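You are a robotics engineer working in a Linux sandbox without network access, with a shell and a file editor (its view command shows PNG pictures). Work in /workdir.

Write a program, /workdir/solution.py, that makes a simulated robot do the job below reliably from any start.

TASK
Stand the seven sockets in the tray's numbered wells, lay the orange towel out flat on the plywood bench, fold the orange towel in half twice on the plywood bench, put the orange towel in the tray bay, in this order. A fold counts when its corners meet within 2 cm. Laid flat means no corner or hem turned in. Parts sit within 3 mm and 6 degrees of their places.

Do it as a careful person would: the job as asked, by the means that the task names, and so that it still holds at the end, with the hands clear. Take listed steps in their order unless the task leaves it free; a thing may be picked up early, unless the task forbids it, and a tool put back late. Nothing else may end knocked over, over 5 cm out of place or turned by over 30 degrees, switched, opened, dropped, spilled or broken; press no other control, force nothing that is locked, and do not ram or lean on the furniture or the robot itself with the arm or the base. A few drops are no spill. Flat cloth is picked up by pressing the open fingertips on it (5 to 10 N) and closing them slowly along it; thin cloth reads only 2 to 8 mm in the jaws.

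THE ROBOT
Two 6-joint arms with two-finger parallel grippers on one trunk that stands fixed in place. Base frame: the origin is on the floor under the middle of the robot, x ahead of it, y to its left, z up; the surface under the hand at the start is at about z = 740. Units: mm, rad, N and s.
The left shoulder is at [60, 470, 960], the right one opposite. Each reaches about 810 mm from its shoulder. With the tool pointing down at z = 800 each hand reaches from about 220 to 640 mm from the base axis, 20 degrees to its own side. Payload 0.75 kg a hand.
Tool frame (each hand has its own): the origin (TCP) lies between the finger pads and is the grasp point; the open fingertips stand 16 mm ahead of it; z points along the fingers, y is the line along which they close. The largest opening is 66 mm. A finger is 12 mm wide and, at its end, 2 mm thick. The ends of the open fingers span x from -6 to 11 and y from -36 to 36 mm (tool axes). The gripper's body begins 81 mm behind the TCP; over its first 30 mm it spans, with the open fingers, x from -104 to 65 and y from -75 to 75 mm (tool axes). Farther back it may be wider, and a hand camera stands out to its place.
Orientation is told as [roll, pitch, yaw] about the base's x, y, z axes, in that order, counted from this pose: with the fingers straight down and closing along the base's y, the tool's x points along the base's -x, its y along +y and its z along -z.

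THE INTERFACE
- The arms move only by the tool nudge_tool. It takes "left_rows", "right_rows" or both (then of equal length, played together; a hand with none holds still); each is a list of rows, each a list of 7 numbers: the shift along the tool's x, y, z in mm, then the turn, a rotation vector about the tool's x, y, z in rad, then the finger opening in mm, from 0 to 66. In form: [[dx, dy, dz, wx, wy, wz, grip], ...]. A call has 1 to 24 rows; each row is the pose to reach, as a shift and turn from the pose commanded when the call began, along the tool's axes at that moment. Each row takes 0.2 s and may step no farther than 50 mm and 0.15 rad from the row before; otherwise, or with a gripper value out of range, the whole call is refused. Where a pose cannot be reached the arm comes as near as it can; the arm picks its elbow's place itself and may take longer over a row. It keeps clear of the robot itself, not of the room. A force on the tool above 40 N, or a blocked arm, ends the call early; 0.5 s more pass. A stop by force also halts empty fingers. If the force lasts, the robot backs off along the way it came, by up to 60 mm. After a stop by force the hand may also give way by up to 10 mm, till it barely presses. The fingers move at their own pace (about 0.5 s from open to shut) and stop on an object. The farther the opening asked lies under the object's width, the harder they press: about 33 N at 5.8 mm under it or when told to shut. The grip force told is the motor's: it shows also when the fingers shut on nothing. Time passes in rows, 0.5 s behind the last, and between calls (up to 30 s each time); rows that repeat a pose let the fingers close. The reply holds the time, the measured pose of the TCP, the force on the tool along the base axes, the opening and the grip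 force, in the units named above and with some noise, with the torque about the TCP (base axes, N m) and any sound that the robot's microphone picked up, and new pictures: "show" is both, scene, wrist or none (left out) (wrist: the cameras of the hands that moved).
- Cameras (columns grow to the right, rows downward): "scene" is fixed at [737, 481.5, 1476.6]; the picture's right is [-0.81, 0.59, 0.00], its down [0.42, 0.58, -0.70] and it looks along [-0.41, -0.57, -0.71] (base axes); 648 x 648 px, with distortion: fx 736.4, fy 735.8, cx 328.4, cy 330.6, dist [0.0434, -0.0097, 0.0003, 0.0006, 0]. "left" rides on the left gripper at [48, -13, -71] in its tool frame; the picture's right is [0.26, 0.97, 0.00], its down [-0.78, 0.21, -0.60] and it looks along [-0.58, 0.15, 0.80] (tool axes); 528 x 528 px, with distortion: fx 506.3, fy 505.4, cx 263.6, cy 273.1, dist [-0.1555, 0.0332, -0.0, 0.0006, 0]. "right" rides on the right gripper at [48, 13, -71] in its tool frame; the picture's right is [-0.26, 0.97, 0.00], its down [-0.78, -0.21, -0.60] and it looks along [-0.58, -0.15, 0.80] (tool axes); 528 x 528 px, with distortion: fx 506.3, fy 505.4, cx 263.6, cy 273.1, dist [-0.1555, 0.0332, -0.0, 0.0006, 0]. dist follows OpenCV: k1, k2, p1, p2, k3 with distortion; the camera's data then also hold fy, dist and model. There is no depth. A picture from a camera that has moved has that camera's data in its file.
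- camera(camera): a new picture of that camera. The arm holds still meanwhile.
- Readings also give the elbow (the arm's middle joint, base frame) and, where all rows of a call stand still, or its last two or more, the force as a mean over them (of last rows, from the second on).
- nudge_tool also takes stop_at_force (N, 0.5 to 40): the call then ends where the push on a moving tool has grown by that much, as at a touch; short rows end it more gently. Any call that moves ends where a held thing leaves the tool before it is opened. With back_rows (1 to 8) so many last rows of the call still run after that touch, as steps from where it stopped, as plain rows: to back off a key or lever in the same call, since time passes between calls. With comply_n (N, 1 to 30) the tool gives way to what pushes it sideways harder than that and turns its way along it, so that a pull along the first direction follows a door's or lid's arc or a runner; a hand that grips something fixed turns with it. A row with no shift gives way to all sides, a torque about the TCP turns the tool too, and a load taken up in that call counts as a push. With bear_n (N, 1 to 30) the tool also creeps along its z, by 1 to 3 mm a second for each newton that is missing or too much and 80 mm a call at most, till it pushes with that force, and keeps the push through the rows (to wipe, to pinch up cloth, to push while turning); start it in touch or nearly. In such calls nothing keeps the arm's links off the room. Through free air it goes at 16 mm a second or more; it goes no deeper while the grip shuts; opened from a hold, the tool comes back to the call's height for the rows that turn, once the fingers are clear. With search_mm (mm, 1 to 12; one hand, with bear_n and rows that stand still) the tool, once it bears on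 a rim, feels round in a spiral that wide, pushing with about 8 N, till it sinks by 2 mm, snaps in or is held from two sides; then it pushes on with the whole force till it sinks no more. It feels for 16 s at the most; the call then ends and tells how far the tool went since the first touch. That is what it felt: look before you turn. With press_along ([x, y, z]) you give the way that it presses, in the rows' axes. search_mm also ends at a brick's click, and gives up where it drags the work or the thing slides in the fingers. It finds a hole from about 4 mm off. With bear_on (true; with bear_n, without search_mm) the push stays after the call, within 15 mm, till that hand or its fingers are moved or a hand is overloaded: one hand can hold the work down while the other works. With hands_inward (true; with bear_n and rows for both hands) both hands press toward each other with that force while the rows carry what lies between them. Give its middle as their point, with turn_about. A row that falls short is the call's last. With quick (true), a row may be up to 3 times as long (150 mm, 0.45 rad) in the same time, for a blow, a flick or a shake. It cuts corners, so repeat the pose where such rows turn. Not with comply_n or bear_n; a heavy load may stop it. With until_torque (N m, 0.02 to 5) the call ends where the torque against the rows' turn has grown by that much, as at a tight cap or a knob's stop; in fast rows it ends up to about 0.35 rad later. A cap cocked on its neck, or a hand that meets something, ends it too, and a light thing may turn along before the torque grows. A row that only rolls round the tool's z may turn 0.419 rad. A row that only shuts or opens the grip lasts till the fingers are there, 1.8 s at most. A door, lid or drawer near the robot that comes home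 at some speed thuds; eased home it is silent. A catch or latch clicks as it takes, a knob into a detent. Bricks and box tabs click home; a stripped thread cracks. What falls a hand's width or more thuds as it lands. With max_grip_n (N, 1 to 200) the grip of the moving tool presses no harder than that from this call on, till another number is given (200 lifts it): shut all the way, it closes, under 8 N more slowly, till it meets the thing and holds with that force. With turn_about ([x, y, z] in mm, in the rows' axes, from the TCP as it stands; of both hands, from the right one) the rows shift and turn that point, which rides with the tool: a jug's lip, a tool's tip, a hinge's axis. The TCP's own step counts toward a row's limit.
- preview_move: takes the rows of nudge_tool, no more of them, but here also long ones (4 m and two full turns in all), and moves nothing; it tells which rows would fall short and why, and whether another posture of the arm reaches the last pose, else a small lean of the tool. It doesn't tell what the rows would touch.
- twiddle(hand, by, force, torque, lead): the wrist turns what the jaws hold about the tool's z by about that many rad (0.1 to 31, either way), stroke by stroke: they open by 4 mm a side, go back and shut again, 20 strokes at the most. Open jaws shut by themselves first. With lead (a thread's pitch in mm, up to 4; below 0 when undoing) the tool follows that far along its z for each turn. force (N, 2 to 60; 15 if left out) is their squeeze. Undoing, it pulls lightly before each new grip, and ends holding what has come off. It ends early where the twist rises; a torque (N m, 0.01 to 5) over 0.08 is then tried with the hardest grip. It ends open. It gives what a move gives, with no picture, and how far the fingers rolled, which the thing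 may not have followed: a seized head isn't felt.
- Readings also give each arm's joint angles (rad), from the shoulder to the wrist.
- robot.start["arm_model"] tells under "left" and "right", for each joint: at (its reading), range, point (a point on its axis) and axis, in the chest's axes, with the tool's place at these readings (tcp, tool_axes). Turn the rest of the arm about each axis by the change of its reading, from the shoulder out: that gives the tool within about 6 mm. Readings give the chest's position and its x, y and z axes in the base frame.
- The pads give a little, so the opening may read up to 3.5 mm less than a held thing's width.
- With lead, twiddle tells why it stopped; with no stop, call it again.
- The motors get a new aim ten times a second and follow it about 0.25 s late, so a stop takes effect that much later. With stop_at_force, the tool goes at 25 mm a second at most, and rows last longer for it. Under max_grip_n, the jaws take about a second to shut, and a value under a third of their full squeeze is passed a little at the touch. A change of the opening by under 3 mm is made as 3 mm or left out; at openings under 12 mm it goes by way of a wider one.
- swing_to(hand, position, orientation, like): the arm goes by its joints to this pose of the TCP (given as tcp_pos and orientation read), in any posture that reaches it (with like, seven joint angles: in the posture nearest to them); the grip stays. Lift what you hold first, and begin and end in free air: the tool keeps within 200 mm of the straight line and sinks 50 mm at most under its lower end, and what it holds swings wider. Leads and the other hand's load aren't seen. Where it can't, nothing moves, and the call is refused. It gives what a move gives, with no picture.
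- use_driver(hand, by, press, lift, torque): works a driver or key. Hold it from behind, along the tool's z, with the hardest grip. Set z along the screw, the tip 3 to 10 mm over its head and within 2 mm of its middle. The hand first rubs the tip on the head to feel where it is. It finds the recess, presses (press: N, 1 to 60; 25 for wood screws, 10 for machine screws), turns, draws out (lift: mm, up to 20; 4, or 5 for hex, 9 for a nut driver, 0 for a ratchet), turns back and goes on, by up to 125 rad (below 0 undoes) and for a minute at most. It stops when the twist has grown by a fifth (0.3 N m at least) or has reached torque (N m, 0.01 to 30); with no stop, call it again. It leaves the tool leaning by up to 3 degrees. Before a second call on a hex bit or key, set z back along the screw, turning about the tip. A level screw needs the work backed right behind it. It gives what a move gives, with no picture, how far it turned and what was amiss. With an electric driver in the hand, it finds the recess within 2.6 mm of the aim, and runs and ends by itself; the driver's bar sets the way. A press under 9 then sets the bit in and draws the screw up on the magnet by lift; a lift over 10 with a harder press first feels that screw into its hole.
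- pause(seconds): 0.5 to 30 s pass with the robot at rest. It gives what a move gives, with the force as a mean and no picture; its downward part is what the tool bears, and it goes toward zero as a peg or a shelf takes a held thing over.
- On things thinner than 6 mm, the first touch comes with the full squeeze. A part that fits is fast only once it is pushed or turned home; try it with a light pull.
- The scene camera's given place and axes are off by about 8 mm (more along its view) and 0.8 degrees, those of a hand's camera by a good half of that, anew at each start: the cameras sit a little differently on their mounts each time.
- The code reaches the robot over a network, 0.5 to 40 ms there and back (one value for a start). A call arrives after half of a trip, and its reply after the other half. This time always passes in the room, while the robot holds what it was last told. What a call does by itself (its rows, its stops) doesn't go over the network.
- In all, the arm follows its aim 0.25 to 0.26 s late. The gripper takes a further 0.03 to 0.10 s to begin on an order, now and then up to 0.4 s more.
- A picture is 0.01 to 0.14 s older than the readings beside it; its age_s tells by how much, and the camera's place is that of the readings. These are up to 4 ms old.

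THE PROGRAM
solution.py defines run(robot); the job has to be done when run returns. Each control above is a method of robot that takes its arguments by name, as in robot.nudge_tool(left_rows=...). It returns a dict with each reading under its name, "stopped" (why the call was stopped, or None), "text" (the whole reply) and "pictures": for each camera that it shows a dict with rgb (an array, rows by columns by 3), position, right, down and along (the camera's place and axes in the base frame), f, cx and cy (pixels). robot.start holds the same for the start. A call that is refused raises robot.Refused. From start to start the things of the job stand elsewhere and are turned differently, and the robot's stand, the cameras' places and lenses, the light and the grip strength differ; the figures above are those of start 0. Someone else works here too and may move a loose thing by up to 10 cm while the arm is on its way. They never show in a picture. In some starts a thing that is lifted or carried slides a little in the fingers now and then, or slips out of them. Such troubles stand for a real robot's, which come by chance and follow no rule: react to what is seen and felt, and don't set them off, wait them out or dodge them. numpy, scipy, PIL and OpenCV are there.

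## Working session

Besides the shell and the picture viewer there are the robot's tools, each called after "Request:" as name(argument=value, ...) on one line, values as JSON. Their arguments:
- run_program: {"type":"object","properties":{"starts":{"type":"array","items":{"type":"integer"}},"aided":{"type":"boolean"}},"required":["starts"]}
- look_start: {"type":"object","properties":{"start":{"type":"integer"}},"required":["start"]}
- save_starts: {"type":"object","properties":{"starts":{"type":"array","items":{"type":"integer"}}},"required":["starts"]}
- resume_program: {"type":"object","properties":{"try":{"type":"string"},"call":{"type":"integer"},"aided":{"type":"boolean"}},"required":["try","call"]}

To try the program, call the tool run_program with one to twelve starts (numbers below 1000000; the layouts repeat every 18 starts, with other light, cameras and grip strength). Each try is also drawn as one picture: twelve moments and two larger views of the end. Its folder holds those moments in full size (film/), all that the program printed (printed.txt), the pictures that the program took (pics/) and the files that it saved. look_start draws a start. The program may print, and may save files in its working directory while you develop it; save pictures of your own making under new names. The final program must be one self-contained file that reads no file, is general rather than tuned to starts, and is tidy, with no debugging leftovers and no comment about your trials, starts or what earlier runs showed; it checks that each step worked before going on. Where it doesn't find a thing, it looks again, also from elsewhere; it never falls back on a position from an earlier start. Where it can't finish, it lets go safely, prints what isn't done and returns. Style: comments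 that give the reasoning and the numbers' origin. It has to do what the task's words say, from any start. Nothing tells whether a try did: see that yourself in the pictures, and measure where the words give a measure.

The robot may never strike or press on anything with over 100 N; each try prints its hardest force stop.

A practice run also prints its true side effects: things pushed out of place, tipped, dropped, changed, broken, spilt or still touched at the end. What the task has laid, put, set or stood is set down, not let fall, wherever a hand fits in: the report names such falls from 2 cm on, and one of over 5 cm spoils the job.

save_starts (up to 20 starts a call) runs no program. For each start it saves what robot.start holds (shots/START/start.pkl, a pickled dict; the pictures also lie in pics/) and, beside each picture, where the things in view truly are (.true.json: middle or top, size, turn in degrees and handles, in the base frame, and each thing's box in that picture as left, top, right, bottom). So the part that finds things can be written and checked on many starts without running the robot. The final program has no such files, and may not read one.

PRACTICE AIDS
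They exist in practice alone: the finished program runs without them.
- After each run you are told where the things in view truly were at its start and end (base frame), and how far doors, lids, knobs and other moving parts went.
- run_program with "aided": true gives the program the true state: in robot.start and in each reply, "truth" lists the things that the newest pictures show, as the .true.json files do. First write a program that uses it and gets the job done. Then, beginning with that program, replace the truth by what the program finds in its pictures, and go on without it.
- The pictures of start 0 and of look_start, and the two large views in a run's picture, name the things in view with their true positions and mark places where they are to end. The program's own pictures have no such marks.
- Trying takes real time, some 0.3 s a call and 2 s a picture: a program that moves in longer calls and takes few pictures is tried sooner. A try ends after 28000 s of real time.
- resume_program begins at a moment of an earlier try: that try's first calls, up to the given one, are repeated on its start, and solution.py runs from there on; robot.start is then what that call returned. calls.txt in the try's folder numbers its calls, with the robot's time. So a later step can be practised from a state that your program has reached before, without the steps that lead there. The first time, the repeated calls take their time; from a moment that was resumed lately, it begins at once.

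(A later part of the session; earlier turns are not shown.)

```bash
cd /workdir && wc -l src/*.py && cat src/a_geometry.py src/b_arm.py
```

```text
   281 src/a_geometry.py
   250 src/b_arm.py
   204 src/c_tray.py
   140 src/d_cell.py
   505 src/e_sockets.py
   501 src/f_towel.py
  1881 total
import cv2
import numpy as np
from scipy import ndimage
from scipy.spatial.transform import Rotation

# ======================================================================================
# Geometry and pictures
# ======================================================================================

BENCH = 740.0                       # height of the bench top; calibration takes up any offset
TIP = 16.0                          # the fingertips stand this far ahead of the TCP
OPEN = 66.0                         # largest opening of the fingers
UP = np.array([0.0, 0.0, 1.0])
FINGERS_DOWN = np.diag([-1.0, 1.0, -1.0])   # tool axes (columns) at roll = pitch = yaw = 0


class Stuck(Exception):
    """A step cannot be finished; the text says why."""


def norm(v):
    return float(np.linalg.norm(v))


def unit(v):
    return np.asarray(v, float) / max(norm(v), 1e-9)


def turn(vector):
    """Rotation matrix of a rotation vector."""
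    return cv2.Rodrigues(np.array(vector, float))[0]


def turn_vector(matrix):
    return Rotation.from_matrix(matrix).as_rotvec()


def heading(angle):
    """Level unit vector at this angle from the base's x."""
    return np.array([np.cos(angle), np.sin(angle), 0.0])


def bearing(v):
    return float(np.arctan2(v[1], v[0]))


def wrap(angle, period=2 * np.pi):
    return (angle + period / 2) % period - period / 2


def at(xy, z):
    return np.array([xy[0], xy[1], z], float)


def tool_axes(yaw, lean=0.0, towards=None):
    """Fingers down and turned by yaw, then leant so that they point towards a bearing.

    Leaning towards the yaw itself (the default) keeps the closing line level.
    """
    towards = yaw if towards is None else towards
    return turn(lean * heading(towards - np.pi / 2)) @ turn(yaw * UP) @ FINGERS_DOWN


def lean_and_yaw(axes):
    """The inverse of tool_axes: the lean as a rotation vector, and the yaw."""
    swing = np.cross(-UP, axes[:, 2])
    lean = unit(swing) * np.arctan2(norm(swing), -axes[2, 2])
    return lean, bearing((turn(-lean) @ axes @ FINGERS_DOWN)[:, 0])


def peaks(scores, apart, least=-np.inf):
    """Indices of a map's local maxima, the highest first."""
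    found = np.argwhere((scores == ndimage.maximum_filter(scores, 2 * apart + 1)) & (scores > least))
    return sorted(map(tuple, found), key=lambda index: -scores[index])


class View:
    """A picture with its camera's place (pos), axes (rows: right, down, along) and lens."""

    def __init__(self, data):
        self.rgb = np.asarray(data["rgb"])
        self.pos = np.array(data["position"], float)
        self.axes = Rotation.from_matrix([data["right"], data["down"], data["along"]]).as_matrix()
        self.focal = np.array([data["f"], data.get("fy", data["f"])], float)
        self.centre = np.array([data["cx"], data["cy"]], float)
        self.dist = np.array(data.get("dist", np.zeros(5)), float)
        self.free = np.ones(self.rgb.shape[:2], bool)   # False where the fingers hide the room
        self.edge_maps = {}

    def placed(self, pos, axes):
        other = object.__new__(View)
        other.__dict__.update(self.__dict__, pos=pos, axes=axes)
        return other

    def moved(self, step, pivot):
        """The camera turned by step[:3] about pivot and shifted by step[3:]."""
        spin = turn(step[:3])
        return self.placed(pivot + spin @ (self.pos - pivot) + step[3:], self.axes @ spin.T)

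    def project(self, points):
        """Pixels of points; those behind the camera or far off its axis land far outside."""
        local = (np.asarray(points, float) - self.pos) @ self.axes.T
        depth = np.maximum(local[..., 2], 1e-3)
        x, y = local[..., 0] / depth, local[..., 1] / depth
        outside = x * x + y * y > 1.0
        x, y = np.where(outside, 0, x), np.where(outside, 0, y)
        k1, k2, p1, p2, k3 = self.dist
        r = x * x + y * y
        bulge = 1 + r * (k1 + r * (k2 + r * k3))
        bent = np.stack([x * bulge + 2 * p1 * x * y + p2 * (r + 2 * x * x),
                         y * bulge + 2 * p2 * x * y + p1 * (r + 2 * y * y)], -1)
        return np.where(outside[..., None], -1e4, bent * self.focal + self.centre)

    def rays(self, pixels):
        bent = (np.reshape(pixels, (-1, 1, 2)) - self.centre) / self.focal
        flat = cv2.undistortPoints(bent.astype(float), np.eye(3), self.dist)[:, 0]
        return (np.c_[flat, np.ones(len(flat))] @ self.axes).reshape(np.shape(pixels)[:-1] + (3,))

    def hit(self, pixels, z):
        """Where the pixels' rays meet the level plane at height z."""
        rays = self.rays(pixels)
        return self.pos + rays * (z - self.pos[2]) / rays[..., 2:]

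    def sees(self, pixels, margin=2):
        rows, columns = self.free.shape
        u, v = np.moveaxis(np.rint(pixels).astype(int), -1, 0)
        inside = (u >= margin) & (u < columns - margin) & (v >= margin) & (v < rows - margin)
        return inside & self.free[np.clip(v, 0, rows - 1), np.clip(u, 0, columns - 1)]

    def hide(self, points, margin=5):
        """Mark what lies behind a convex body, given by points on it, as not seen."""
        pixels = self.project(points).reshape(-1, 2)
        pixels = pixels[pixels[:, 0] > -1e3].astype(np.int32)
        if len(pixels) > 2:
            body, hull = np.zeros(self.free.shape, np.uint8), cv2.convexHull(pixels)
            cv2.polylines(cv2.fillConvexPoly(body, hull, 1), [hull], True, 1, 2 * margin)
            self.free = self.free & (body == 0)

    def resample(self, points, image=None):
        """The picture (or a map of its size) at a grid of points, and which of them it shows."""
        pixels = self.project(points).astype(np.float32)
        image = self.rgb if image is None else image
        values = cv2.remap(image, pixels[..., 0], pixels[..., 1], cv2.INTER_LINEAR,
                           borderMode=cv2.BORDER_REPLICATE)
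        return values, self.sees(pixels)

    def rectified(self, grid, z):
        """The picture as a map of the level plane at height z; it has no camera."""
        flat = self.placed(None, None)
        (flat.rgb, flat.free), flat.edge_maps = self.resample(grid.points(z)), {}
        return flat

    def grey(self):
        grey = cv2.GaussianBlur(self.rgb.astype(np.float32) @ np.float32([0.45, 0.35, 0.2]), (0, 0), 0.7)
        return grey / max(float(np.median(grey[self.free])), 20.0)

    def redness(self, blur=1.0):
        """Hue between yellow (0) and red (1): about 0.4 for plywood, 0.65 for tray and towel."""
        r, g, b = cv2.split(cv2.GaussianBlur(self.rgb.astype(np.float32), (0, 0), blur))
        return np.clip((r - g) / np.maximum(r - b, 0.15 * r + 4), 0, 1)

    def orange(self, tray):
        """0 on plywood and about 1 on the towel, by the ratio of red to green.

        Where red is overexposed that ratio fails, but the towel still has less blue than wood.
        """
        r, g, b = cv2.split(cv2.GaussianBlur(self.rgb.astype(np.float32), (0, 0), 0.8) + 6)
        red, yellow = np.log(r / g * (285 - g) / (285 - r)), np.log(g / b)     # 285 undoes the roll-off in bright places
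        beside = self.placed(self.pos, self.axes)
        beside.hide(np.linspace(tray.corners()[:, None], tray.corners(), 12), 3)
        plywood = beside.free & (red > 0.25) & (red < 0.7)
        wood_red, wood_yellow = (np.median(red[plywood]), np.median(yellow[plywood])) if plywood.sum() > 2000 else (0.5, 0.33)
        orange = np.minimum((red - wood_red) / 1.1, (r - g - 28) / 50 + np.maximum(235 - r, 0) / 40)
        orange = np.maximum(orange, np.clip((r - 240) / 20, 0, 1) * (yellow - wood_yellow - 0.08) / 0.2)
        return np.where(beside.free, orange, (orange - 0.38) / 0.62).astype(np.float32)    # the tray's wood reads 0.2 to 0.5

    def edges(self, blur):
        """Each pixel's edge as a complex number: strength (0 to 1) and its normal's angle doubled."""
        if blur not in self.edge_maps:
            r, g, b = cv2.split(cv2.GaussianBlur(np.log(self.rgb + np.float32(20)), (0, 0), blur))
            slopes = [cv2.Sobel(c, -1, 1, 0) + 1j * cv2.Sobel(c, -1, 0, 1) for c in ((r + g + b) / 3, r - b)]
            doubled = (slopes[0] ** 2 + 2 * slopes[1] ** 2) * (blur / 8) ** 2
            strength = np.sqrt(np.abs(doubled)) + 1e-6
            self.edge_maps[blur] = doubled / (strength * (strength + 0.03))
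        return self.edge_maps[blur]

    def agreement(self, points, ahead, blur):
        """How well rows of model edges (from points to ahead) lie on the picture's: -1 to 1."""
        pixels, edges = self.project(points), self.edges(blur)
        normal = (self.project(ahead) - pixels) @ [1j, -1]
        u, v = np.moveaxis(pixels.astype(np.float32), -1, 0)
        found = cv2.remap(np.dstack([edges.real, edges.imag]).astype(np.float32), u, v, cv2.INTER_LINEAR) @ [1, 1j]
        return ((found * normal.conj() ** 2).real / (np.abs(normal) ** 2 + 1e-9) * self.sees(pixels)).mean(-1)


class Grid:
    """A rectangle of the bench, sampled so that map[i, j] lies at low + step * (i, j)."""

    def __init__(self, low, high, step):
        self.low, self.step = np.array(low[:2], float), step
        self.shape = tuple(int(n) for n in np.ceil((np.array(high[:2]) - self.low) / step) + 1)

    def points(self, z):
        xy = self.place(np.stack(np.indices(self.shape), -1))
        return np.dstack([xy, np.full(self.shape, float(z))])

    def place(self, index):
        return self.low + self.step * np.asarray(index, float)

    def index(self, points):
        return (np.asarray(points)[..., :2] - self.low) / self.step

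    def read(self, values, points, outside=0.0):
        index = np.moveaxis(np.atleast_2d(self.index(points)), -1, 0)
        found = ndimage.map_coordinates(np.asarray(values, np.float32), index, order=1, cval=outside)
        return found.reshape(np.shape(points)[:-1])


class Outline:
    """Sample points of a model's edges, each with the edge's direction and a way across it."""

    def __init__(self):
        self.points, self.along, self.across = np.zeros((3, 0, 3))

    def add(self, points, along, across):
        self.points = np.vstack([self.points, points])
        self.along = np.vstack([self.along, np.broadcast_to(along, np.shape(points))])
        self.across = np.vstack([self.across, np.broadcast_to(across, np.shape(points))])

    def line(self, a, b, across, count, trim=0.08):
        part = np.linspace(trim, 1 - trim, count)[:, None]
        self.add((1 - part) * a + part * b, unit(np.subtract(b, a)), across)

    def circle(self, centre, radius, count, axes=np.eye(3)):
        angle = np.arange(count) * 2 * np.pi / count
        out = np.c_[np.cos(angle), np.sin(angle), 0 * angle] @ axes.T
        self.add(centre + radius * out, np.cross(axes[:, 2], out), out)

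    def seek(self, view, image, reach, rising=True):
        """Look across each point, up to reach pixels either way, for the image's edge.

        With rising, only edges count at which the image grows in the direction across.
        Returns the edges' pixels, their normals and their strength (0 where there is none).
        """
        pixels = view.project(self.points)
        tangent = view.project(self.points + 0.3 * self.along) - pixels
        normal = tangent[:, ::-1] * [1, -1] / (np.linalg.norm(tangent, axis=1)[:, None] + 1e-9)
        side = ((view.project(self.points + 0.3 * self.across) - pixels) * normal).sum(1)
        normal *= np.sign(side)[:, None]
        offsets = np.arange(-reach - 1.5, reach + 1.6, 0.5)
        probes = pixels[:, None] + offsets[:, None] * normal[:, None]
        slide = normal[:, None, ::-1] * [1, -1]     # averaging along the edge quietens the grain
        profile = sum(ndimage.map_coordinates(image, np.moveaxis(probes + k * slide, -1, 0)[::-1], order=1)
                      for k in (-1, 0, 1)) / 3
        slope = profile[:, 4:] - profile[:, :-4]
        slope = slope if rising else np.abs(slope)
        rows, peak = np.arange(len(slope)), slope[:, 1:-1].argmax(1) + 1
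        before, top, after = slope[rows, peak - 1], slope[rows, peak], slope[rows, peak + 1]
        fine = np.clip(0.5 * (before - after) / (before - 2 * top + after - 1e-9), -1, 1)
        offset = offsets[peak + 2] + 0.5 * fine
        found = view.sees(probes[:, 0]) & view.sees(probes[:, -1]) & (top >= before) & (top >= after)
        return pixels + offset[:, None] * normal, normal, np.where(found, np.maximum(top, 0), 0)


def robust_fit(misses, start, spread, width):
    """Improve parameters so that misses(parameters), in pixels, vanish.

    Misses well beyond width count as outliers; spread is how far from zero each parameter is
    expected. Returns the parameters, the misses left and the data's information matrix.
    """
    first = misses(start)
    slopes = np.array([(misses(start + 1e-2 * step) - first) / 1e-2 for step in np.diag(spread)]).T
    left = first
    for stage in (2.0, 1.5, 1.2, 1.0, 1.0):
        weight = 1 / (1 + (left / (width * stage)) ** 2) ** 2
        information = slopes.T @ (slopes * weight[:, None])
        step = -np.linalg.solve(information + np.eye(len(start)), slopes.T @ (first * weight) + start / spread)
        left = first + slopes @ step
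    return start + step * spread, left, information / np.outer(spread, spread)


# ======================================================================================
# The arms
# ======================================================================================

# Tool axes (columns) in the frame of the last link, whose x runs along the fingers.
LINK_TO_TOOL = np.array([[0.0, 0, 1], [0, 1, 0], [-1, 0, 0]])
X_AXIS, Y_AXIS = np.eye(3)[:2]
ROW_MM, ROW_RAD, ROWS = 46.0, 0.135, 24     # a little under nudge_tool's limits

# What lies between the readings and the truth, with the spread to be expected of each.
# Shoulder and elbow are nearly true; the degrees that the tool is off come from the wrist.
JOINTS, TOOL_SHIFT, BASE_SHIFT, CAMERA_TURN = slice(0, 6), slice(6, 9), slice(9, 12), slice(12, 15)
ERROR_SPREAD = np.r_[[0.01] * 3, [0.04] * 3, [5.0] * 3, 3.0, 3.0, 6.0, [0.007] * 3]


def finger_points(opening):
    """Points on the two fingers, which taper to their tips (tool axes; measured in pictures)."""
    return np.array([[(x * (5.4 + 0.19 * s), side * (opening / 2 + y * (2.5 + 0.45 * s)), TIP - s)
                      for s in range(0, 71, 5) for x in (-1, 0, 1) for y in (0, 0.5, 1)] for side in (-1, 1)])


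class Arm:
    """One arm's kinematics, calibration and last command.

    Poses are (position, axes) of the TCP. A read pose is one as the motors tell it; all
    other poses are true ones, in the frame that the calibration shares between the cameras.
    """

    def __init__(self, name, start):
        self.name = name
        self.side = 1 if name == "left" else -1
        model = start["arm_model"][name]
        shoulder, elbow, wrist = (np.array(model["point"][j]) for j in (1, 3, 5))
        self.shoulder = np.array(start["chest position"]) + shoulder @ np.array(start["chest axes"])
        self.upper, self.fore, self.hand = norm(elbow - shoulder), norm(wrist - elbow), norm(model["tcp"] - wrist)
        self.errors = np.zeros(len(ERROR_SPREAD))
        self.note(start)
        self.command = self.read
        self.grip = OPEN
        # The camera's given mount, and its place as the fingertips in its pictures tell it.
        view = View(start["pictures"][name])
        self.mount_pos = self.read[1].T @ (view.pos - self.read[0])
        self.mount_axes = view.axes @ self.read[1]
        self.camera_pos = self.mount_pos.copy()

    def note(self, reply):
        def field(key):
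            return reply[f"{self.name}_{key}"]
        axes = Rotation.from_euler("xyz", field("orientation")).as_matrix() @ FINGERS_DOWN
        self.read = (np.array(field("tcp_pos"), float), axes)
        self.gap = float(field("finger_gap"))
        self.force = np.array(field("ft_force"), float)

    def angles(self, pos, axes):
        """Swing, rise of upper arm and forearm, and the wrist's roll, bend and spin."""
        wrist = pos - self.hand * axes[:, 2] - self.shoulder
        span = min(norm(wrist), self.upper + self.fore - 0.01)
        rise = np.arctan2(wrist[2], norm(wrist[:2]))

        def corner(near, far):
            return np.arccos(np.clip((near ** 2 + span ** 2 - far ** 2) / (2 * near * span), -1, 1))
        swing, fore = bearing(wrist), rise - corner(self.fore, self.upper)
        m = (turn(swing * UP) @ turn(-fore * Y_AXIS)).T @ axes @ LINK_TO_TOOL.T
        return np.array([swing, rise + corner(self.upper, self.fore), fore, np.arctan2(m[1, 0], -m[2, 0]),
                         np.arccos(np.clip(m[0, 0], -1, 1)), np.arctan2(m[0, 1], m[0, 2])])

    def forward(self, angles):
        swing, upper, fore, roll, bend, spin = angles
        out = self.upper * np.cos(upper) + self.fore * np.cos(fore)
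        wrist = out * heading(swing) + (self.upper * np.sin(upper) + self.fore * np.sin(fore)) * UP
        axes = (turn(swing * UP) @ turn(-fore * Y_AXIS) @ turn(roll * X_AXIS) @ turn(bend * Y_AXIS)
                @ turn(spin * X_AXIS) @ LINK_TO_TOOL)
        return self.shoulder + wrist + self.hand * axes[:, 2], axes

    def true_pose(self, read, errors=None):
        errors = self.errors if errors is None else errors
        pos, axes = self.forward(self.angles(*read) + errors[JOINTS])
        return pos + axes @ errors[TOOL_SHIFT] + errors[BASE_SHIFT], axes

    def read_pose(self, pos, axes):
        pos = pos - axes @ self.errors[TOOL_SHIFT] - self.errors[BASE_SHIFT]
        return self.forward(self.angles(pos, axes) - self.errors[JOINTS])

    @property
    def pose(self):
        """Where the tool is."""
        return self.true_pose(self.read)

    @property
    def goal(self):
        """Where the tool is told to be; the soft joints stop some millimetres off it."""
        return self.true_pose(self.command)

    @property
    def tip(self):
        pos, axes = self.pose
        return pos + TIP * axes[:, 2]

    def calibrated(self, view, errors=None):
        """A picture of this hand's camera, with the camera at its true place."""
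        errors = self.errors if errors is None else errors
        axes = view.axes.T @ self.mount_axes
        pos, axes = self.true_pose((view.pos - axes @ self.mount_pos, axes), errors)
        return view.placed(pos + axes @ self.camera_pos, self.mount_axes @ turn(errors[CAMERA_TURN]) @ axes.T)

    def hide_fingers(self, view, opening):
        on_hand = view.placed(self.camera_pos, self.mount_axes)
        for finger in finger_points(opening):
            on_hand.hide(finger, 6)
        view.free = on_hand.free
        return view

    def outward(self, point):
        """Bearing of a point as seen from the shoulder."""
        return bearing(at(point, 0) - self.shoulder)

    def reaches(self, pos, axes, slack=20.0):
        """True if the pose leaves the elbow some slack and the wrist clear of its limits.

        The upper arm stays 0.154 rad over the level at least. The wrist bends by 2.2 rad and
        spins by 3.05 rad at most; nearly straight, its two rolls would swing wildly.
        """
        span = norm(pos - axes @ (self.errors[TOOL_SHIFT] + self.hand * UP) - self.errors[BASE_SHIFT] - self.shoulder)
        if not 200 < span < self.upper + self.fore - slack:
            return False
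        _, upper, _, roll, bend, spin = self.angles(pos, axes)
        return upper > 0.16 + 0.0015 * slack and abs(roll) < 1.3 and 0.25 < bend < 2.05 and abs(spin) < 2.85

    def holding_pose(self, tip, yaw, towards=None, least=0.0, most=1.4, slack=20.0):
        """The most upright pose that brings the fingertips to a point, or None."""
        for lean in np.arange(least, most + 1e-6, 0.02):
            axes = tool_axes(yaw, lean, towards)
            if self.reaches(tip - TIP * axes[:, 2], axes, slack):
                return tip - TIP * axes[:, 2], axes
        return None

    def glide(self, start, end, step=ROW_MM, count=None):
        """Poses along a straight line; the spin keeps within the wrist's range on the way."""
        (lean_a, yaw_a), (lean_b, yaw_b) = lean_and_yaw(start[1]), lean_and_yaw(end[1])
        out_a, out_b = self.outward(start[0]), self.outward(end[0])
        yaw_a, yaw_b = out_a + wrap(yaw_a - out_a), out_b + wrap(yaw_b - out_b)
        sweep = np.hypot(norm(lean_b - lean_a), 1.15 * (yaw_b - yaw_a))
        count = count or max(1, int(np.ceil(max(norm(end[0] - start[0]) / step, sweep / (0.9 * ROW_RAD)))))
        return [(start[0] + k * (end[0] - start[0]),
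                 turn(lean_a + k * (lean_b - lean_a)) @ turn((yaw_a + k * (yaw_b - yaw_a)) * UP) @ FINGERS_DOWN)
                for k in np.arange(1, count + 1) / count]


class Hands:
    """Moves the two arms to true poses and takes calibrated pictures."""

    def __init__(self, robot):
        self.robot = robot
        self.left, self.right = Arm("left", robot.start), Arm("right", robot.start)
        self.arms = (self.left, self.right)
        self.scene_place = None     # the scene camera's true place and axes, once known

    def other(self, arm):
        return self.right if arm is self.left else self.left

    def note(self, reply):
        for arm in self.arms:
            arm.note(reply)
        return reply

    def play(self, paths, grips=None, **options):
        """Run the arms through lists of poses, together. Returns why it stopped, or None.

        grips gives an arm's new opening, as one number or as one for each pose.
        """
        count = max(len(path) for path in paths.values())
        plans = {}
        for arm, path in paths.items():
            grip = np.broadcast_to((grips or {}).get(arm, arm.grip), len(path))
            plan = [(arm.read_pose(*pose), float(np.clip(g, 0, OPEN))) for pose, g in zip(path, grip)]
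            plans[arm] = plan + plan[-1:] * (count - len(plan))
        plans = self.within_limits(plans, 3 if options.get("quick") else 1)
        for first in range(0, len(next(iter(plans.values()))), ROWS):
            rows = {}
            for arm, plan in plans.items():
                pos, axes = arm.command
                rows[arm.name + "_rows"] = [
                    [*map(float, axes.T @ (p - pos)), *map(float, turn_vector(axes.T @ a)), grip]
                    for (p, a), grip in plan[first:first + ROWS]]
                arm.command, arm.grip = plan[first:first + ROWS][-1]
            reply = self.note(self.robot.nudge_tool(**rows, **options))
            dbg_move(self, plans, reply, options)  #DBG
            stopped = reply["stopped"] or ("out of reach" in reply["text"] and "out of reach")
            if stopped or "bear_n" in options:
                for arm in plans:       # the robot has shifted the command to where the tool is
                    arm.command = arm.read
            if stopped:
                return stopped
        return None

    @staticmethod
    def within_limits(plans, pace):
        """Cut rows that are too long into equal parts, alike for both arms."""
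        last = {arm: arm.command for arm in plans}
        out = {arm: [] for arm in plans}
        for rows in zip(*plans.values()):
            steps = {arm: (pose[0] - last[arm][0], turn_vector(pose[1] @ last[arm][1].T))
                     for arm, (pose, _) in zip(plans, rows)}
            parts = 1 + int(max(max(norm(shift) / 49.5, norm(spin) / 0.148) for shift, spin in steps.values()) / pace)
            for arm, (pose, grip) in zip(plans, rows):
                shift, spin = steps[arm]
                out[arm] += [((last[arm][0] + k * shift, turn(k * spin) @ last[arm][1]), grip)
                             for k in np.arange(1, parts + 1) / parts]
                last[arm] = pose
        return out

    def move(self, arm, *poses, grip=None, step=ROW_MM, **options):
        """Move one arm in straight lines through the poses, and let it come to rest."""
        path = [arm.goal]
        for pose in poses:
            path += arm.glide(path[-1], pose, step)
        return self.play({arm: path[1:] + path[-1:]}, None if grip is None else {arm: grip}, **options)

    def creep(self, arm, pose, way, stops, **options):
        """Come to a pose along a direction, halting at these distances before it.

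        Friction leaves the joints behind their command by much the same amount as long as they
        keep their direction, so each step adds the lag that the last one left.
        """
        for distance in stops:
            (pos, axes), (goal_pos, goal_axes) = arm.pose, arm.goal
            self.move(arm, (pose[0] - distance * way + goal_pos - pos, goal_axes @ axes.T @ pose[1]), step=20, **options)
        return arm.pose[0] - pose[0]

    def shift(self, arm, offset, **options):
        pos, axes = arm.goal
        return self.move(arm, (pos + offset, axes), **options)

    def set_grip(self, arm, grip, rows=1, **options):
        return self.play({arm: [arm.goal] * rows}, {arm: grip}, **options)

    def wait(self, seconds):
        self.note(self.robot.pause(seconds=seconds))

    def picture(self, camera):
        return View(self.robot.camera(camera=camera)["pictures"][camera])

    def look(self, arm):
        return arm.hide_fingers(arm.calibrated(self.picture(arm.name)), arm.gap)

    def look_scene(self):
        view = self.picture("scene")
        return view.placed(*self.scene_place) if self.scene_place else view
```

```bash
cd /workdir && cat src/c_tray.py src/d_cell.py
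```

```text
# ======================================================================================
# The tray, and calibration on it
# ======================================================================================

# The tray, measured in pictures. Its frame lies on the bench under its middle, with x from
# the row of wells to the bay and y towards the smallest well.
SIZES = (11, 13, 15, 17, 19, 22, 24)
TRAY_HALF = np.array([135.0, 145.0])
TRAY_WALL_TOP, TRAY_ROW_TOP, TRAY_FLOOR, TRAY_WALL = 40.0, 22.2, 8.0, 8.0
TRAY_ROW_END, WELL_X, LABEL_X = -77.0, -99.0, -126.0
BAY_X, BAY_HALF = 25.0, np.array([101.5, 137.0])
WELL_Y = dict(zip(SIZES, (120.7, 89.55, 55.5, 18.5, -21.5, -64.65, -111.25)))
WELL_RADIUS = dict(zip(SIZES, (8.8, 10.1, 11.6, 13.1, 14.6, 16.3, 18.0)))


class Tray:
    """Where the tray stands."""

    def __init__(self, x, y, yaw):
        self.pos, self.yaw, self.axes = np.array([x, y, BENCH]), yaw, turn(yaw * UP)

    def place(self, *local):
        return self.pos + self.axes @ np.array(local, float)

    def local(self, points):
        return (np.asarray(points) - self.pos) @ self.axes

    def well(self, size):
        return self.place(WELL_X, WELL_Y[size], TRAY_ROW_TOP)

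    def distance(self, points):
        """How far points lie outside the tray, seen from above (below 0: inside)."""
        over = np.abs((np.asarray(points)[..., :2] - self.pos[:2]) @ self.axes[:2, :2]) - TRAY_HALF
        return np.linalg.norm(np.maximum(over, 0), axis=-1) + np.minimum(over.max(-1), 0)

    def ground(self, point):
        """The height at which a thing rests: on the bench, in the bay or a well, or on the row."""
        if self.distance(point) > 0:
            return BENCH
        sunk = self.local(point)[0] > TRAY_ROW_END or any(norm((self.well(size) - point)[:2]) < 5 for size in SIZES)
        return BENCH + (TRAY_FLOOR if sunk else TRAY_ROW_TOP)

    def corners(self):
        return np.array([self.place(x * TRAY_HALF[0], y * TRAY_HALF[1], z * (TRAY_WALL_TOP if x > 0 else TRAY_ROW_TOP))
                         for x in (-1, 1) for y in (-1, 1) for z in (0, 1)]
                        + [self.place(TRAY_ROW_END, y * TRAY_HALF[1], TRAY_WALL_TOP) for y in (-1, 1)])

    def rims(self, sizes, count=24):
        outline = Outline()
        for size in sizes:
            outline.circle(self.well(size), WELL_RADIUS[size], count)
        return outline

    def silhouette(self, eye):
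        """The tray's edges against the bench: a side's foot if the side shows, else its top."""
        (x, y), eye, outline = TRAY_HALF, self.local(eye), Outline()
        sides = [((-x, -y), (-x, y), (1, 0), TRAY_ROW_TOP, 30), ((x, -y), (x, y), (-1, 0), TRAY_WALL_TOP, 30)]
        for s in (-1, 1):
            sides += [((-x, s * y), (TRAY_ROW_END - 10, s * y), (0, -s), TRAY_ROW_TOP, 6),
                      ((TRAY_ROW_END, s * y), (x, s * y), (0, -s), TRAY_WALL_TOP, 22)]
        for a, b, inward, top, count in sides:
            z = 0.0 if (eye[:2] - a) @ inward < 0 else top
            outline.line(self.place(*a, z), self.place(*b, z), self.axes @ at(inward, 0), count, 0.04)
        return outline


def match_row(view, near, reach, yaws, scales=(1.0,), filled=()):
    """Search a rectified picture for the dark wells and the white numbers beside them.

    Returns the three best matches, each as its score, the tray and the scale it appears at:
    the row also resembles itself when shifted by one well.
    """
    grid = Grid(near[:2] - reach - 162, near[:2] + reach + 162, 1.5)
    grey, seen = view.resample(grid.points(BENCH + TRAY_ROW_TOP), np.log(view.grey() + 0.15))
    seen = seen.astype(np.float32)
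    grey = seen * (grey - cv2.GaussianBlur(grey * seen, (0, 0), 9) / (cv2.GaussianBlur(seen, (0, 0), 9) + 1e-3))
    grey = np.clip(grey, -0.6, 0.6)
    half = int(160 / grid.step)
    trials, scores = [(yaw, scale) for yaw in yaws for scale in scales], []
    for yaw, scale in trials:
        pattern = np.zeros((2 * half + 1, 2 * half + 1), np.float32)
        for size in SIZES:
            radius = WELL_RADIUS[size]
            spots = [] if size in filled else [(WELL_X, radius + 5, 0.7), (WELL_X, radius, -1.0)]
            for x, spot, value in spots + [(LABEL_X, 10, -0.5), (LABEL_X, 6, 1.5)]:
                i, j, _ = 16 * (half + turn(yaw * UP) @ [x - WELL_X, WELL_Y[size], 0] * scale / grid.step)
                cv2.circle(pattern, (int(j), int(i)), int(16 * spot * scale / grid.step), value, -1, cv2.LINE_8, 4)
        scores.append(cv2.matchTemplate(grey, pattern, cv2.TM_CCORR) / np.abs(pattern).sum())
    best, which, matches = np.max(scores, 0), np.argmax(scores, 0), []
    for index in peaks(best, int(18 / grid.step))[:3]:
        yaw, scale = trials[which[index]]
        middle = grid.place(np.add(index, half)) - WELL_X * heading(yaw)[:2]
        matches.append((float(best[index]), Tray(*middle, yaw), scale))
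    return matches


def fit_to_tray(view, tray, reaches, spread, wells=SIZES):
    """Move the camera until the tray's edges fall on those in its picture.

    spread is how far the camera may be off, as a turn about the row's middle and a shift.
    Returns the view, the information on these six and the number of edge points that agree.
    """
    grey, redness, pivot = view.grey(), view.redness(), tray.well(17)
    rims, step = tray.rims(wells), np.zeros(6)
    for reach in reaches:
        current = view.moved(step, pivot)
        sides = tray.silhouette(current.pos)
        found = [rims.seek(current, grey, reach), sides.seek(current, redness, reach)]
        good = np.r_[found[0][2] > 0.08, found[1][2] > 0.04]
        points = np.vstack([rims.points, sides.points])[good]
        pixels, normals = (np.vstack([f[k] for f in found])[good] for k in (0, 1))
        # Edges of hue are softer than the wells' rims and lean towards their darker side.
        trust = np.r_[np.ones(len(rims.points)), np.full(len(sides.points), 0.6)][good]

        def misses(s):
            return ((view.moved(s, pivot).project(points) - pixels) * normals).sum(1) * trust
        step, left, information = robust_fit(misses, step, np.asarray(spread, float), max(reach / 2.5, 1.0))
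    return view.moved(step, pivot), information, int((np.abs(left) < 1.0).sum())


def snap_to_tray(view, tray, reach=65, filled=()):
    """fit_to_tray for a camera whose place is known only within some degrees."""
    yaws, here = tray.yaw + np.radians(np.arange(-10, 10.1, 1.25)), tray.place(WELL_X, 0, TRAY_ROW_TOP)
    fits = []
    for _, seen, scale in match_row(view, here, reach, yaws, (0.96, 1.0, 1.04), filled):
        back = turn((tray.yaw - seen.yaw) * UP)
        guess = view.placed(here + back @ (view.pos - seen.place(WELL_X, 0, TRAY_ROW_TOP)) / scale, view.axes @ back.T)
        fits.append(fit_to_tray(guess, tray, (14, 10, 7, 5, 3, 2), [0.06] * 3 + [8.0] * 3, set(SIZES) - set(filled)))
    return max(fits, key=lambda fit: fit[2])


def tray_as_seen(tray, view, fitted, pivot):
    """The tray, moved so that view sees it (best near pivot) as the fitted camera sees it now."""
    back = view.axes.T @ fitted.axes
    moved = Tray(0, 0, tray.yaw + turn_vector(back)[2])
    moved.pos[:2] = (view.pos + back @ (pivot - fitted.pos) - moved.axes @ tray.local(pivot))[:2]
    return moved


def fit_fingertips(arm, views, opening):
    """Find the camera's place on the hand from the fingers; False if they do not show.

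    The black fingers are what stays put while warm-coloured wood passes behind them.
    """
    warmth = cv2.GaussianBlur(np.mean([v.rgb for v in views], 0).astype(np.float32) @ np.float32([1, 0, -0.8]), (0, 0), 1.0)
    dark, light = np.percentile(warmth, [5, 55])
    image = np.clip((warmth - dark) / (0.7 * (light - dark)), 0, 1)
    outline = Outline()
    for s in (-1, 1):
        near, far = np.array([5.2, s * opening / 2, TIP]), np.array([-5.2, s * opening / 2, TIP])
        outline.line(near, far, UP, 12, 0.15)
        outline.line(far, far + [-5.5, 0, -30], -X_AXIS, 12, 0.15)
        outline.line(near, near + [0, s * 10.8, -10], UP, 10, 0.15)
    view = views[0].placed(arm.mount_pos, arm.mount_axes)
    shifts = 2.0 * (np.indices((23, 23, 23)).reshape(3, -1).T - 11)
    (outer, seen), (inner, _) = (view.resample(outline.points + k * outline.across - shifts[:, None], image) for k in (2, -2))
    shift = shifts[np.argmax(((outer - inner) * seen).mean(1) - 2e-4 * (shifts ** 2).sum(1))]
    for reach in (14, 10, 7, 5, 3):
        pixels, normals, strength = outline.seek(view.placed(arm.mount_pos + shift, view.axes), image, reach)
        good = strength > 0.15

        def misses(s):
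            return ((view.project(outline.points - s) - pixels) * normals).sum(1)[good]
        shift, left, _ = robust_fit(misses, shift, np.full(3, 8.0), max(reach / 1.5, 3.0))
    arm.camera_pos = arm.mount_pos + shift
    dbg("fingers", arm.name, shift, (np.abs(left) < 3).sum(), np.median(np.abs(left)))  #DBG
    return (np.abs(left) < 3).sum() >= 42      # more than one finger's worth of the 68 points


def solve_calibration(arms, tray, sightings):
    """Fit both arms' errors and the tray's place to the cameras' places as the tray tells them.

    A sighting is (arm, view as read, view fitted to the tray, information of that fit).
    Returns the tray, and by how many standard deviations each sighting disagrees.
    """
    count, pivot = len(ERROR_SPREAD), tray.well(17)
    # No constant errors explain a picture better than this: 0.05 degrees and 0.25 mm.
    floor = np.diag(np.repeat([1e-3, 0.25], 3) ** 2)
    prior = np.r_[np.ones(2 * count), 1e-3, 1e-3, 0.1]

    def miss(x, arm, read, fitted):
        model = arm.calibrated(read, x[:-3] * ERROR_SPREAD)
        model = model.moved(np.r_[0, 0, -x[-1] / 100, 0, 0, 0], tray.pos + at(x[-3:-1], 0))
        spin = fitted.axes.T @ model.axes
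        return np.r_[turn_vector(spin), fitted.pos - pivot - spin @ (model.pos - at(x[-3:-1], 0) - pivot)]
    x = np.r_[np.concatenate([arm.errors / ERROR_SPREAD for arm in arms]), 0, 0, 0]
    for widths in ((1000, 100, 30, 10), (10, 6, 4, 4)):
        misses, slopes = np.zeros((len(sightings), 6)), np.zeros((len(sightings), 6, len(x)))
        for k, (arm, read, fitted, information) in enumerate(sightings):
            own = np.r_[count * arms.index(arm) + np.arange(count), -3, -2, -1]
            weight = np.linalg.cholesky(np.linalg.inv(np.linalg.inv(information / 4 + 1e-6 * np.eye(6)) + floor)).T
            misses[k] = weight @ miss(x[own], arm, read, fitted)
            for index, step in zip(own, 0.01 * np.eye(len(own))):
                slopes[k, :, index] = (weight @ miss(x[own] + step, arm, read, fitted) - misses[k]) / 0.01
        left = misses
        for width in widths:        # a bad fit must not sway the rest
            weighted = slopes / (1 + (left ** 2).sum(1) / width ** 2)[:, None, None]
            step = -np.linalg.solve(np.einsum("kij,kil", weighted, slopes) + np.diag(prior),
                                    np.einsum("kij,ki", weighted, misses) + prior * x)
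            left = misses + slopes @ step
        x = x + step
    for k, arm in enumerate(arms):
        arm.errors = x[count * k:count * (k + 1)] * ERROR_SPREAD
    return Tray(*(tray.pos[:2] + x[-3:-1]), tray.yaw + x[-1] / 100), np.linalg.norm(left, axis=1)
# The robot's own stand reaches over the bench's near edge up to here (seen in pictures).
STAND_FRONT, STAND_TOP = 185.0, 835.0


class Cell(Hands):
    """The calibrated robot at its bench."""

    def __init__(self, robot):
        super().__init__(robot)
        self.tray = None

    def park(self, *arms):
        """Swing hands up and out to their own side, clear of the work and the cameras."""
        paths = {}
        for arm in arms:
            pos, axes = arm.goal
            rest = (at(arm.shoulder + [270, -70 * arm.side, 0], BENCH + 290), tool_axes(-0.3 * arm.side, 0.25))
            if norm(pos - rest[0]) > 30:
                high = (at(pos, max(pos[2], BENCH + 150)), axes)
                paths[arm] = (arm.glide(arm.goal, high) if pos[2] < BENCH + 145 else []) + arm.glide(high, rest)
        if paths:
            self.play(paths, {arm: OPEN for arm in paths})

    def viewpoint(self, arm, target, distance, axes):
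        """The pose with these axes from which the camera sees the target clear of the fingers."""
        sight = unit(axes @ arm.mount_axes.T @ [0, -0.12, 1])
        pos = target - distance * sight - axes @ arm.camera_pos
        # 110 mm over the bench clears all that stands on it, a heap of cloth included.
        clear = pos[2] > BENCH + 110 + TIP and pos[0] > 210
        return (pos, axes) if clear and arm.reaches(pos, axes) else None

    def overhead(self, arm, target, distance, sight=-UP):
        """The reachable pose that sees the target most nearly along a line of sight, or None."""
        out, best = arm.outward(target), (np.inf, None)
        now = wrap(lean_and_yaw(arm.goal[1])[1] - out)
        for spin in np.arange(-2.7, 2.71, 0.3):
            leans = [(0, 0)] + [(a, b) for a in (0.2, 0.4, 0.55, 0.7) for b in np.arange(12) * np.pi / 6]
            for lean, towards in leans:
                axes = tool_axes(out + spin, lean, out + towards)
                steep = unit(axes @ arm.mount_axes.T @ [0, -0.12, 1]) @ sight
                cost = np.arccos(min(steep, 1.0)) + 0.06 * abs(spin - now)
                if cost < best[0]:
                    pose = self.viewpoint(arm, target, distance, axes)
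                    best = (cost, pose) if pose else best
        return best[1]

    def travel(self, arm, pose, **options):
        """Go to a pose by a way that passes over all that stands on the bench."""
        (pos, axes), high = arm.goal, BENCH + 115
        corners = [(at(pos, high), axes)] * bool(pos[2] < high) + [(at(pose[0], high), pose[1])] * bool(pose[0][2] < high)
        return self.move(arm, *corners, pose, pose, **options)

    def look_down(self, target, distance, sight=-UP):
        """Bring the nearer hand's camera over a point. Returns that arm, or None."""
        for arm in sorted(self.arms, key=lambda arm: norm(arm.shoulder - target)):
            pose = self.overhead(arm, target, distance, sight)
            if pose:
                self.park(self.other(arm))
                self.travel(arm, pose, grip=OPEN)
                return arm
        return None

    def clearance(self, pose, opening, sockets, cloth=()):
        """How far the hand in this pose keeps from bench, tray, robot's stand, sockets and cloth."""
        body = [(x, y, z) for x in (-104, -20, 65) for y in (-75, -38, 0, 38, 75) for z in (-81, -111)] + [(75, 0, -55)]
        points = pose[0] + np.vstack([*finger_points(opening), body]) @ pose[1].T
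        local = self.tray.local(points)
        # Heights are held better than places, so they count threefold.
        wall = (local[:, 0] > 110) | ((np.abs(local[:, 1]) > TRAY_HALF[1] - TRAY_WALL - 4) & (local[:, 0] > TRAY_ROW_END - 4))
        top = np.where(wall, TRAY_WALL_TOP, np.where(local[:, 0] < TRAY_ROW_END + 4, TRAY_ROW_TOP - 3, TRAY_FLOOR))
        gaps = [np.maximum(self.tray.distance(points), 3 * (local[:, 2] - top)), 3 * local[:, 2],
                np.maximum(points[:, 0] - STAND_FRONT, points[:, 2] - STAND_TOP)]
        gaps += [socket.distance(points) for socket in sockets]
        gaps += [(np.abs((socket.body() - pose[0]) @ pose[1] - [-20, 0, -140]) - [85, 75, 59]).max(1) for socket in sockets]
        if len(cloth):      # cloth gives way, so it only has to stay out from between the fingers and under the body
            cloth = (np.array(cloth) - pose[0]) @ pose[1]
            gaps.append(4 + 0.4 * np.maximum(np.maximum(np.abs(cloth[:, 0]) - 8, np.abs(cloth[:, 1]) - opening / 2), 0))
            gaps.append(4 + 0.4 * np.maximum((np.abs(cloth - [-20, 0, -110]) - [100, 85, 45]).max(1), 0))
        return min(gap.min() for gap in gaps)

    def find_tray(self):
        """The tray (None if it does not show) and the scene picture that it was sought in."""
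        view = self.picture("scene")
        score, tray, _ = match_row(view, np.array([420.0, 100, 0]), 350, np.radians(np.arange(-30, 31, 2.0)))[0]
        dbg("tray", score, tray.pos, tray.yaw)  #DBG
        return tray if score > 0.15 else None, view

    def tour(self, arm, tray, opening):
        """Pictures of the tray from postures in which each wrist joint shows its offset."""
        views = []
        for spin, lean, towards in ((0, 0, 0), (0.7, 0.45, -2.0), (1.4, 0.3, 0), (2.4, 0.55, 0), (0.3, 0.3, 0.5),
                                    (-0.7, 0.45, 2.0), (-1.4, 0.35, -0.5), (-2.3, 0.55, 0.2), (0, 0.3, np.pi)):
            poses = (self.viewpoint(arm, target, distance, tool_axes(out + spin * arm.side, lean, out + towards * arm.side))
                     for along in (0, 50, 100) for distance in (270, 330, 400)
                     for target in [tray.place(-70, along * arm.side, 20)] for out in [arm.outward(target)])
            pose = next((pose for pose in poses if pose), None)
            if pose:
                self.travel(arm, pose, grip=opening)
                views.append(self.picture(arm.name))
        self.park(arm)
        return views

    def measure_arms(self):
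        """Look at the tray from several postures of each arm and solve for the arms' errors.

        True if the pictures agree; they do not, for one, if the tray was moved in between.
        """
        tray, scene = self.find_tray()
        pictures = []
        for arm in self.arms if tray else ():
            arm.errors = 0 * arm.errors
            for opening in (OPEN, 40.0):    # wide open, a finger may lie outside the picture
                views = self.tour(arm, tray, opening)
                if len(views) > 1 and fit_fingertips(arm, views, opening):
                    pictures += [(arm, arm.hide_fingers(view, opening)) for view in views]
                    break
        fits = [snap_to_tray(arm.calibrated(view), tray) for arm, view in pictures]
        for _ in range(3):
            sightings = [(arm, view, *fit[:2]) for (arm, view), fit in zip(pictures, fits) if fit[2] > 80]
            if {sighting[0] for sighting in sightings} != set(self.arms):
                return False
            tray, misses = solve_calibration(self.arms, tray, sightings)
            fits = [fit_to_tray(arm.calibrated(view), tray, (6, 4, 3, 2), [0.01] * 3 + [3.0] * 3) for arm, view in pictures]
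        self.tray = tray
        dbg("calibrated", self.tray.pos, self.tray.yaw, misses, [s[0].name[0] for s in sightings], len(pictures))  #DBG
        for arm in self.arms: dbg(arm.name, np.degrees(arm.errors[:6]), arm.errors[6:12], np.degrees(arm.errors[12:]))  #DBG
        _, seen, _ = match_row(scene, self.tray.well(17), 60, self.tray.yaw + np.radians(np.arange(-3, 3.1, 0.5)))[0]  #DBG
        scene = scene.moved(np.r_[0, 0, self.tray.yaw - seen.yaw, self.tray.well(17) - seen.well(17)], seen.well(17))  #DBG
        scene, _, agree = fit_to_tray(scene, self.tray, (5, 3, 2), [0.01] * 3 + [8.0] * 3)  #DBG
        self.scene_place = (scene.pos, scene.axes)  #DBG
        return (misses < 6).sum() > 0.8 * len(pictures)

    def calibrate(self):
        for attempt in range(3):
            self.park(*self.arms)
            for arm in self.arms if attempt else ():    # in case it was the arms that hid the tray
                self.shift(arm, [-40 * attempt, 50 * attempt * arm.side, 0])
            if self.measure_arms():
                return
        raise Stuck("the cameras do not show the tray well enough to go by")
```

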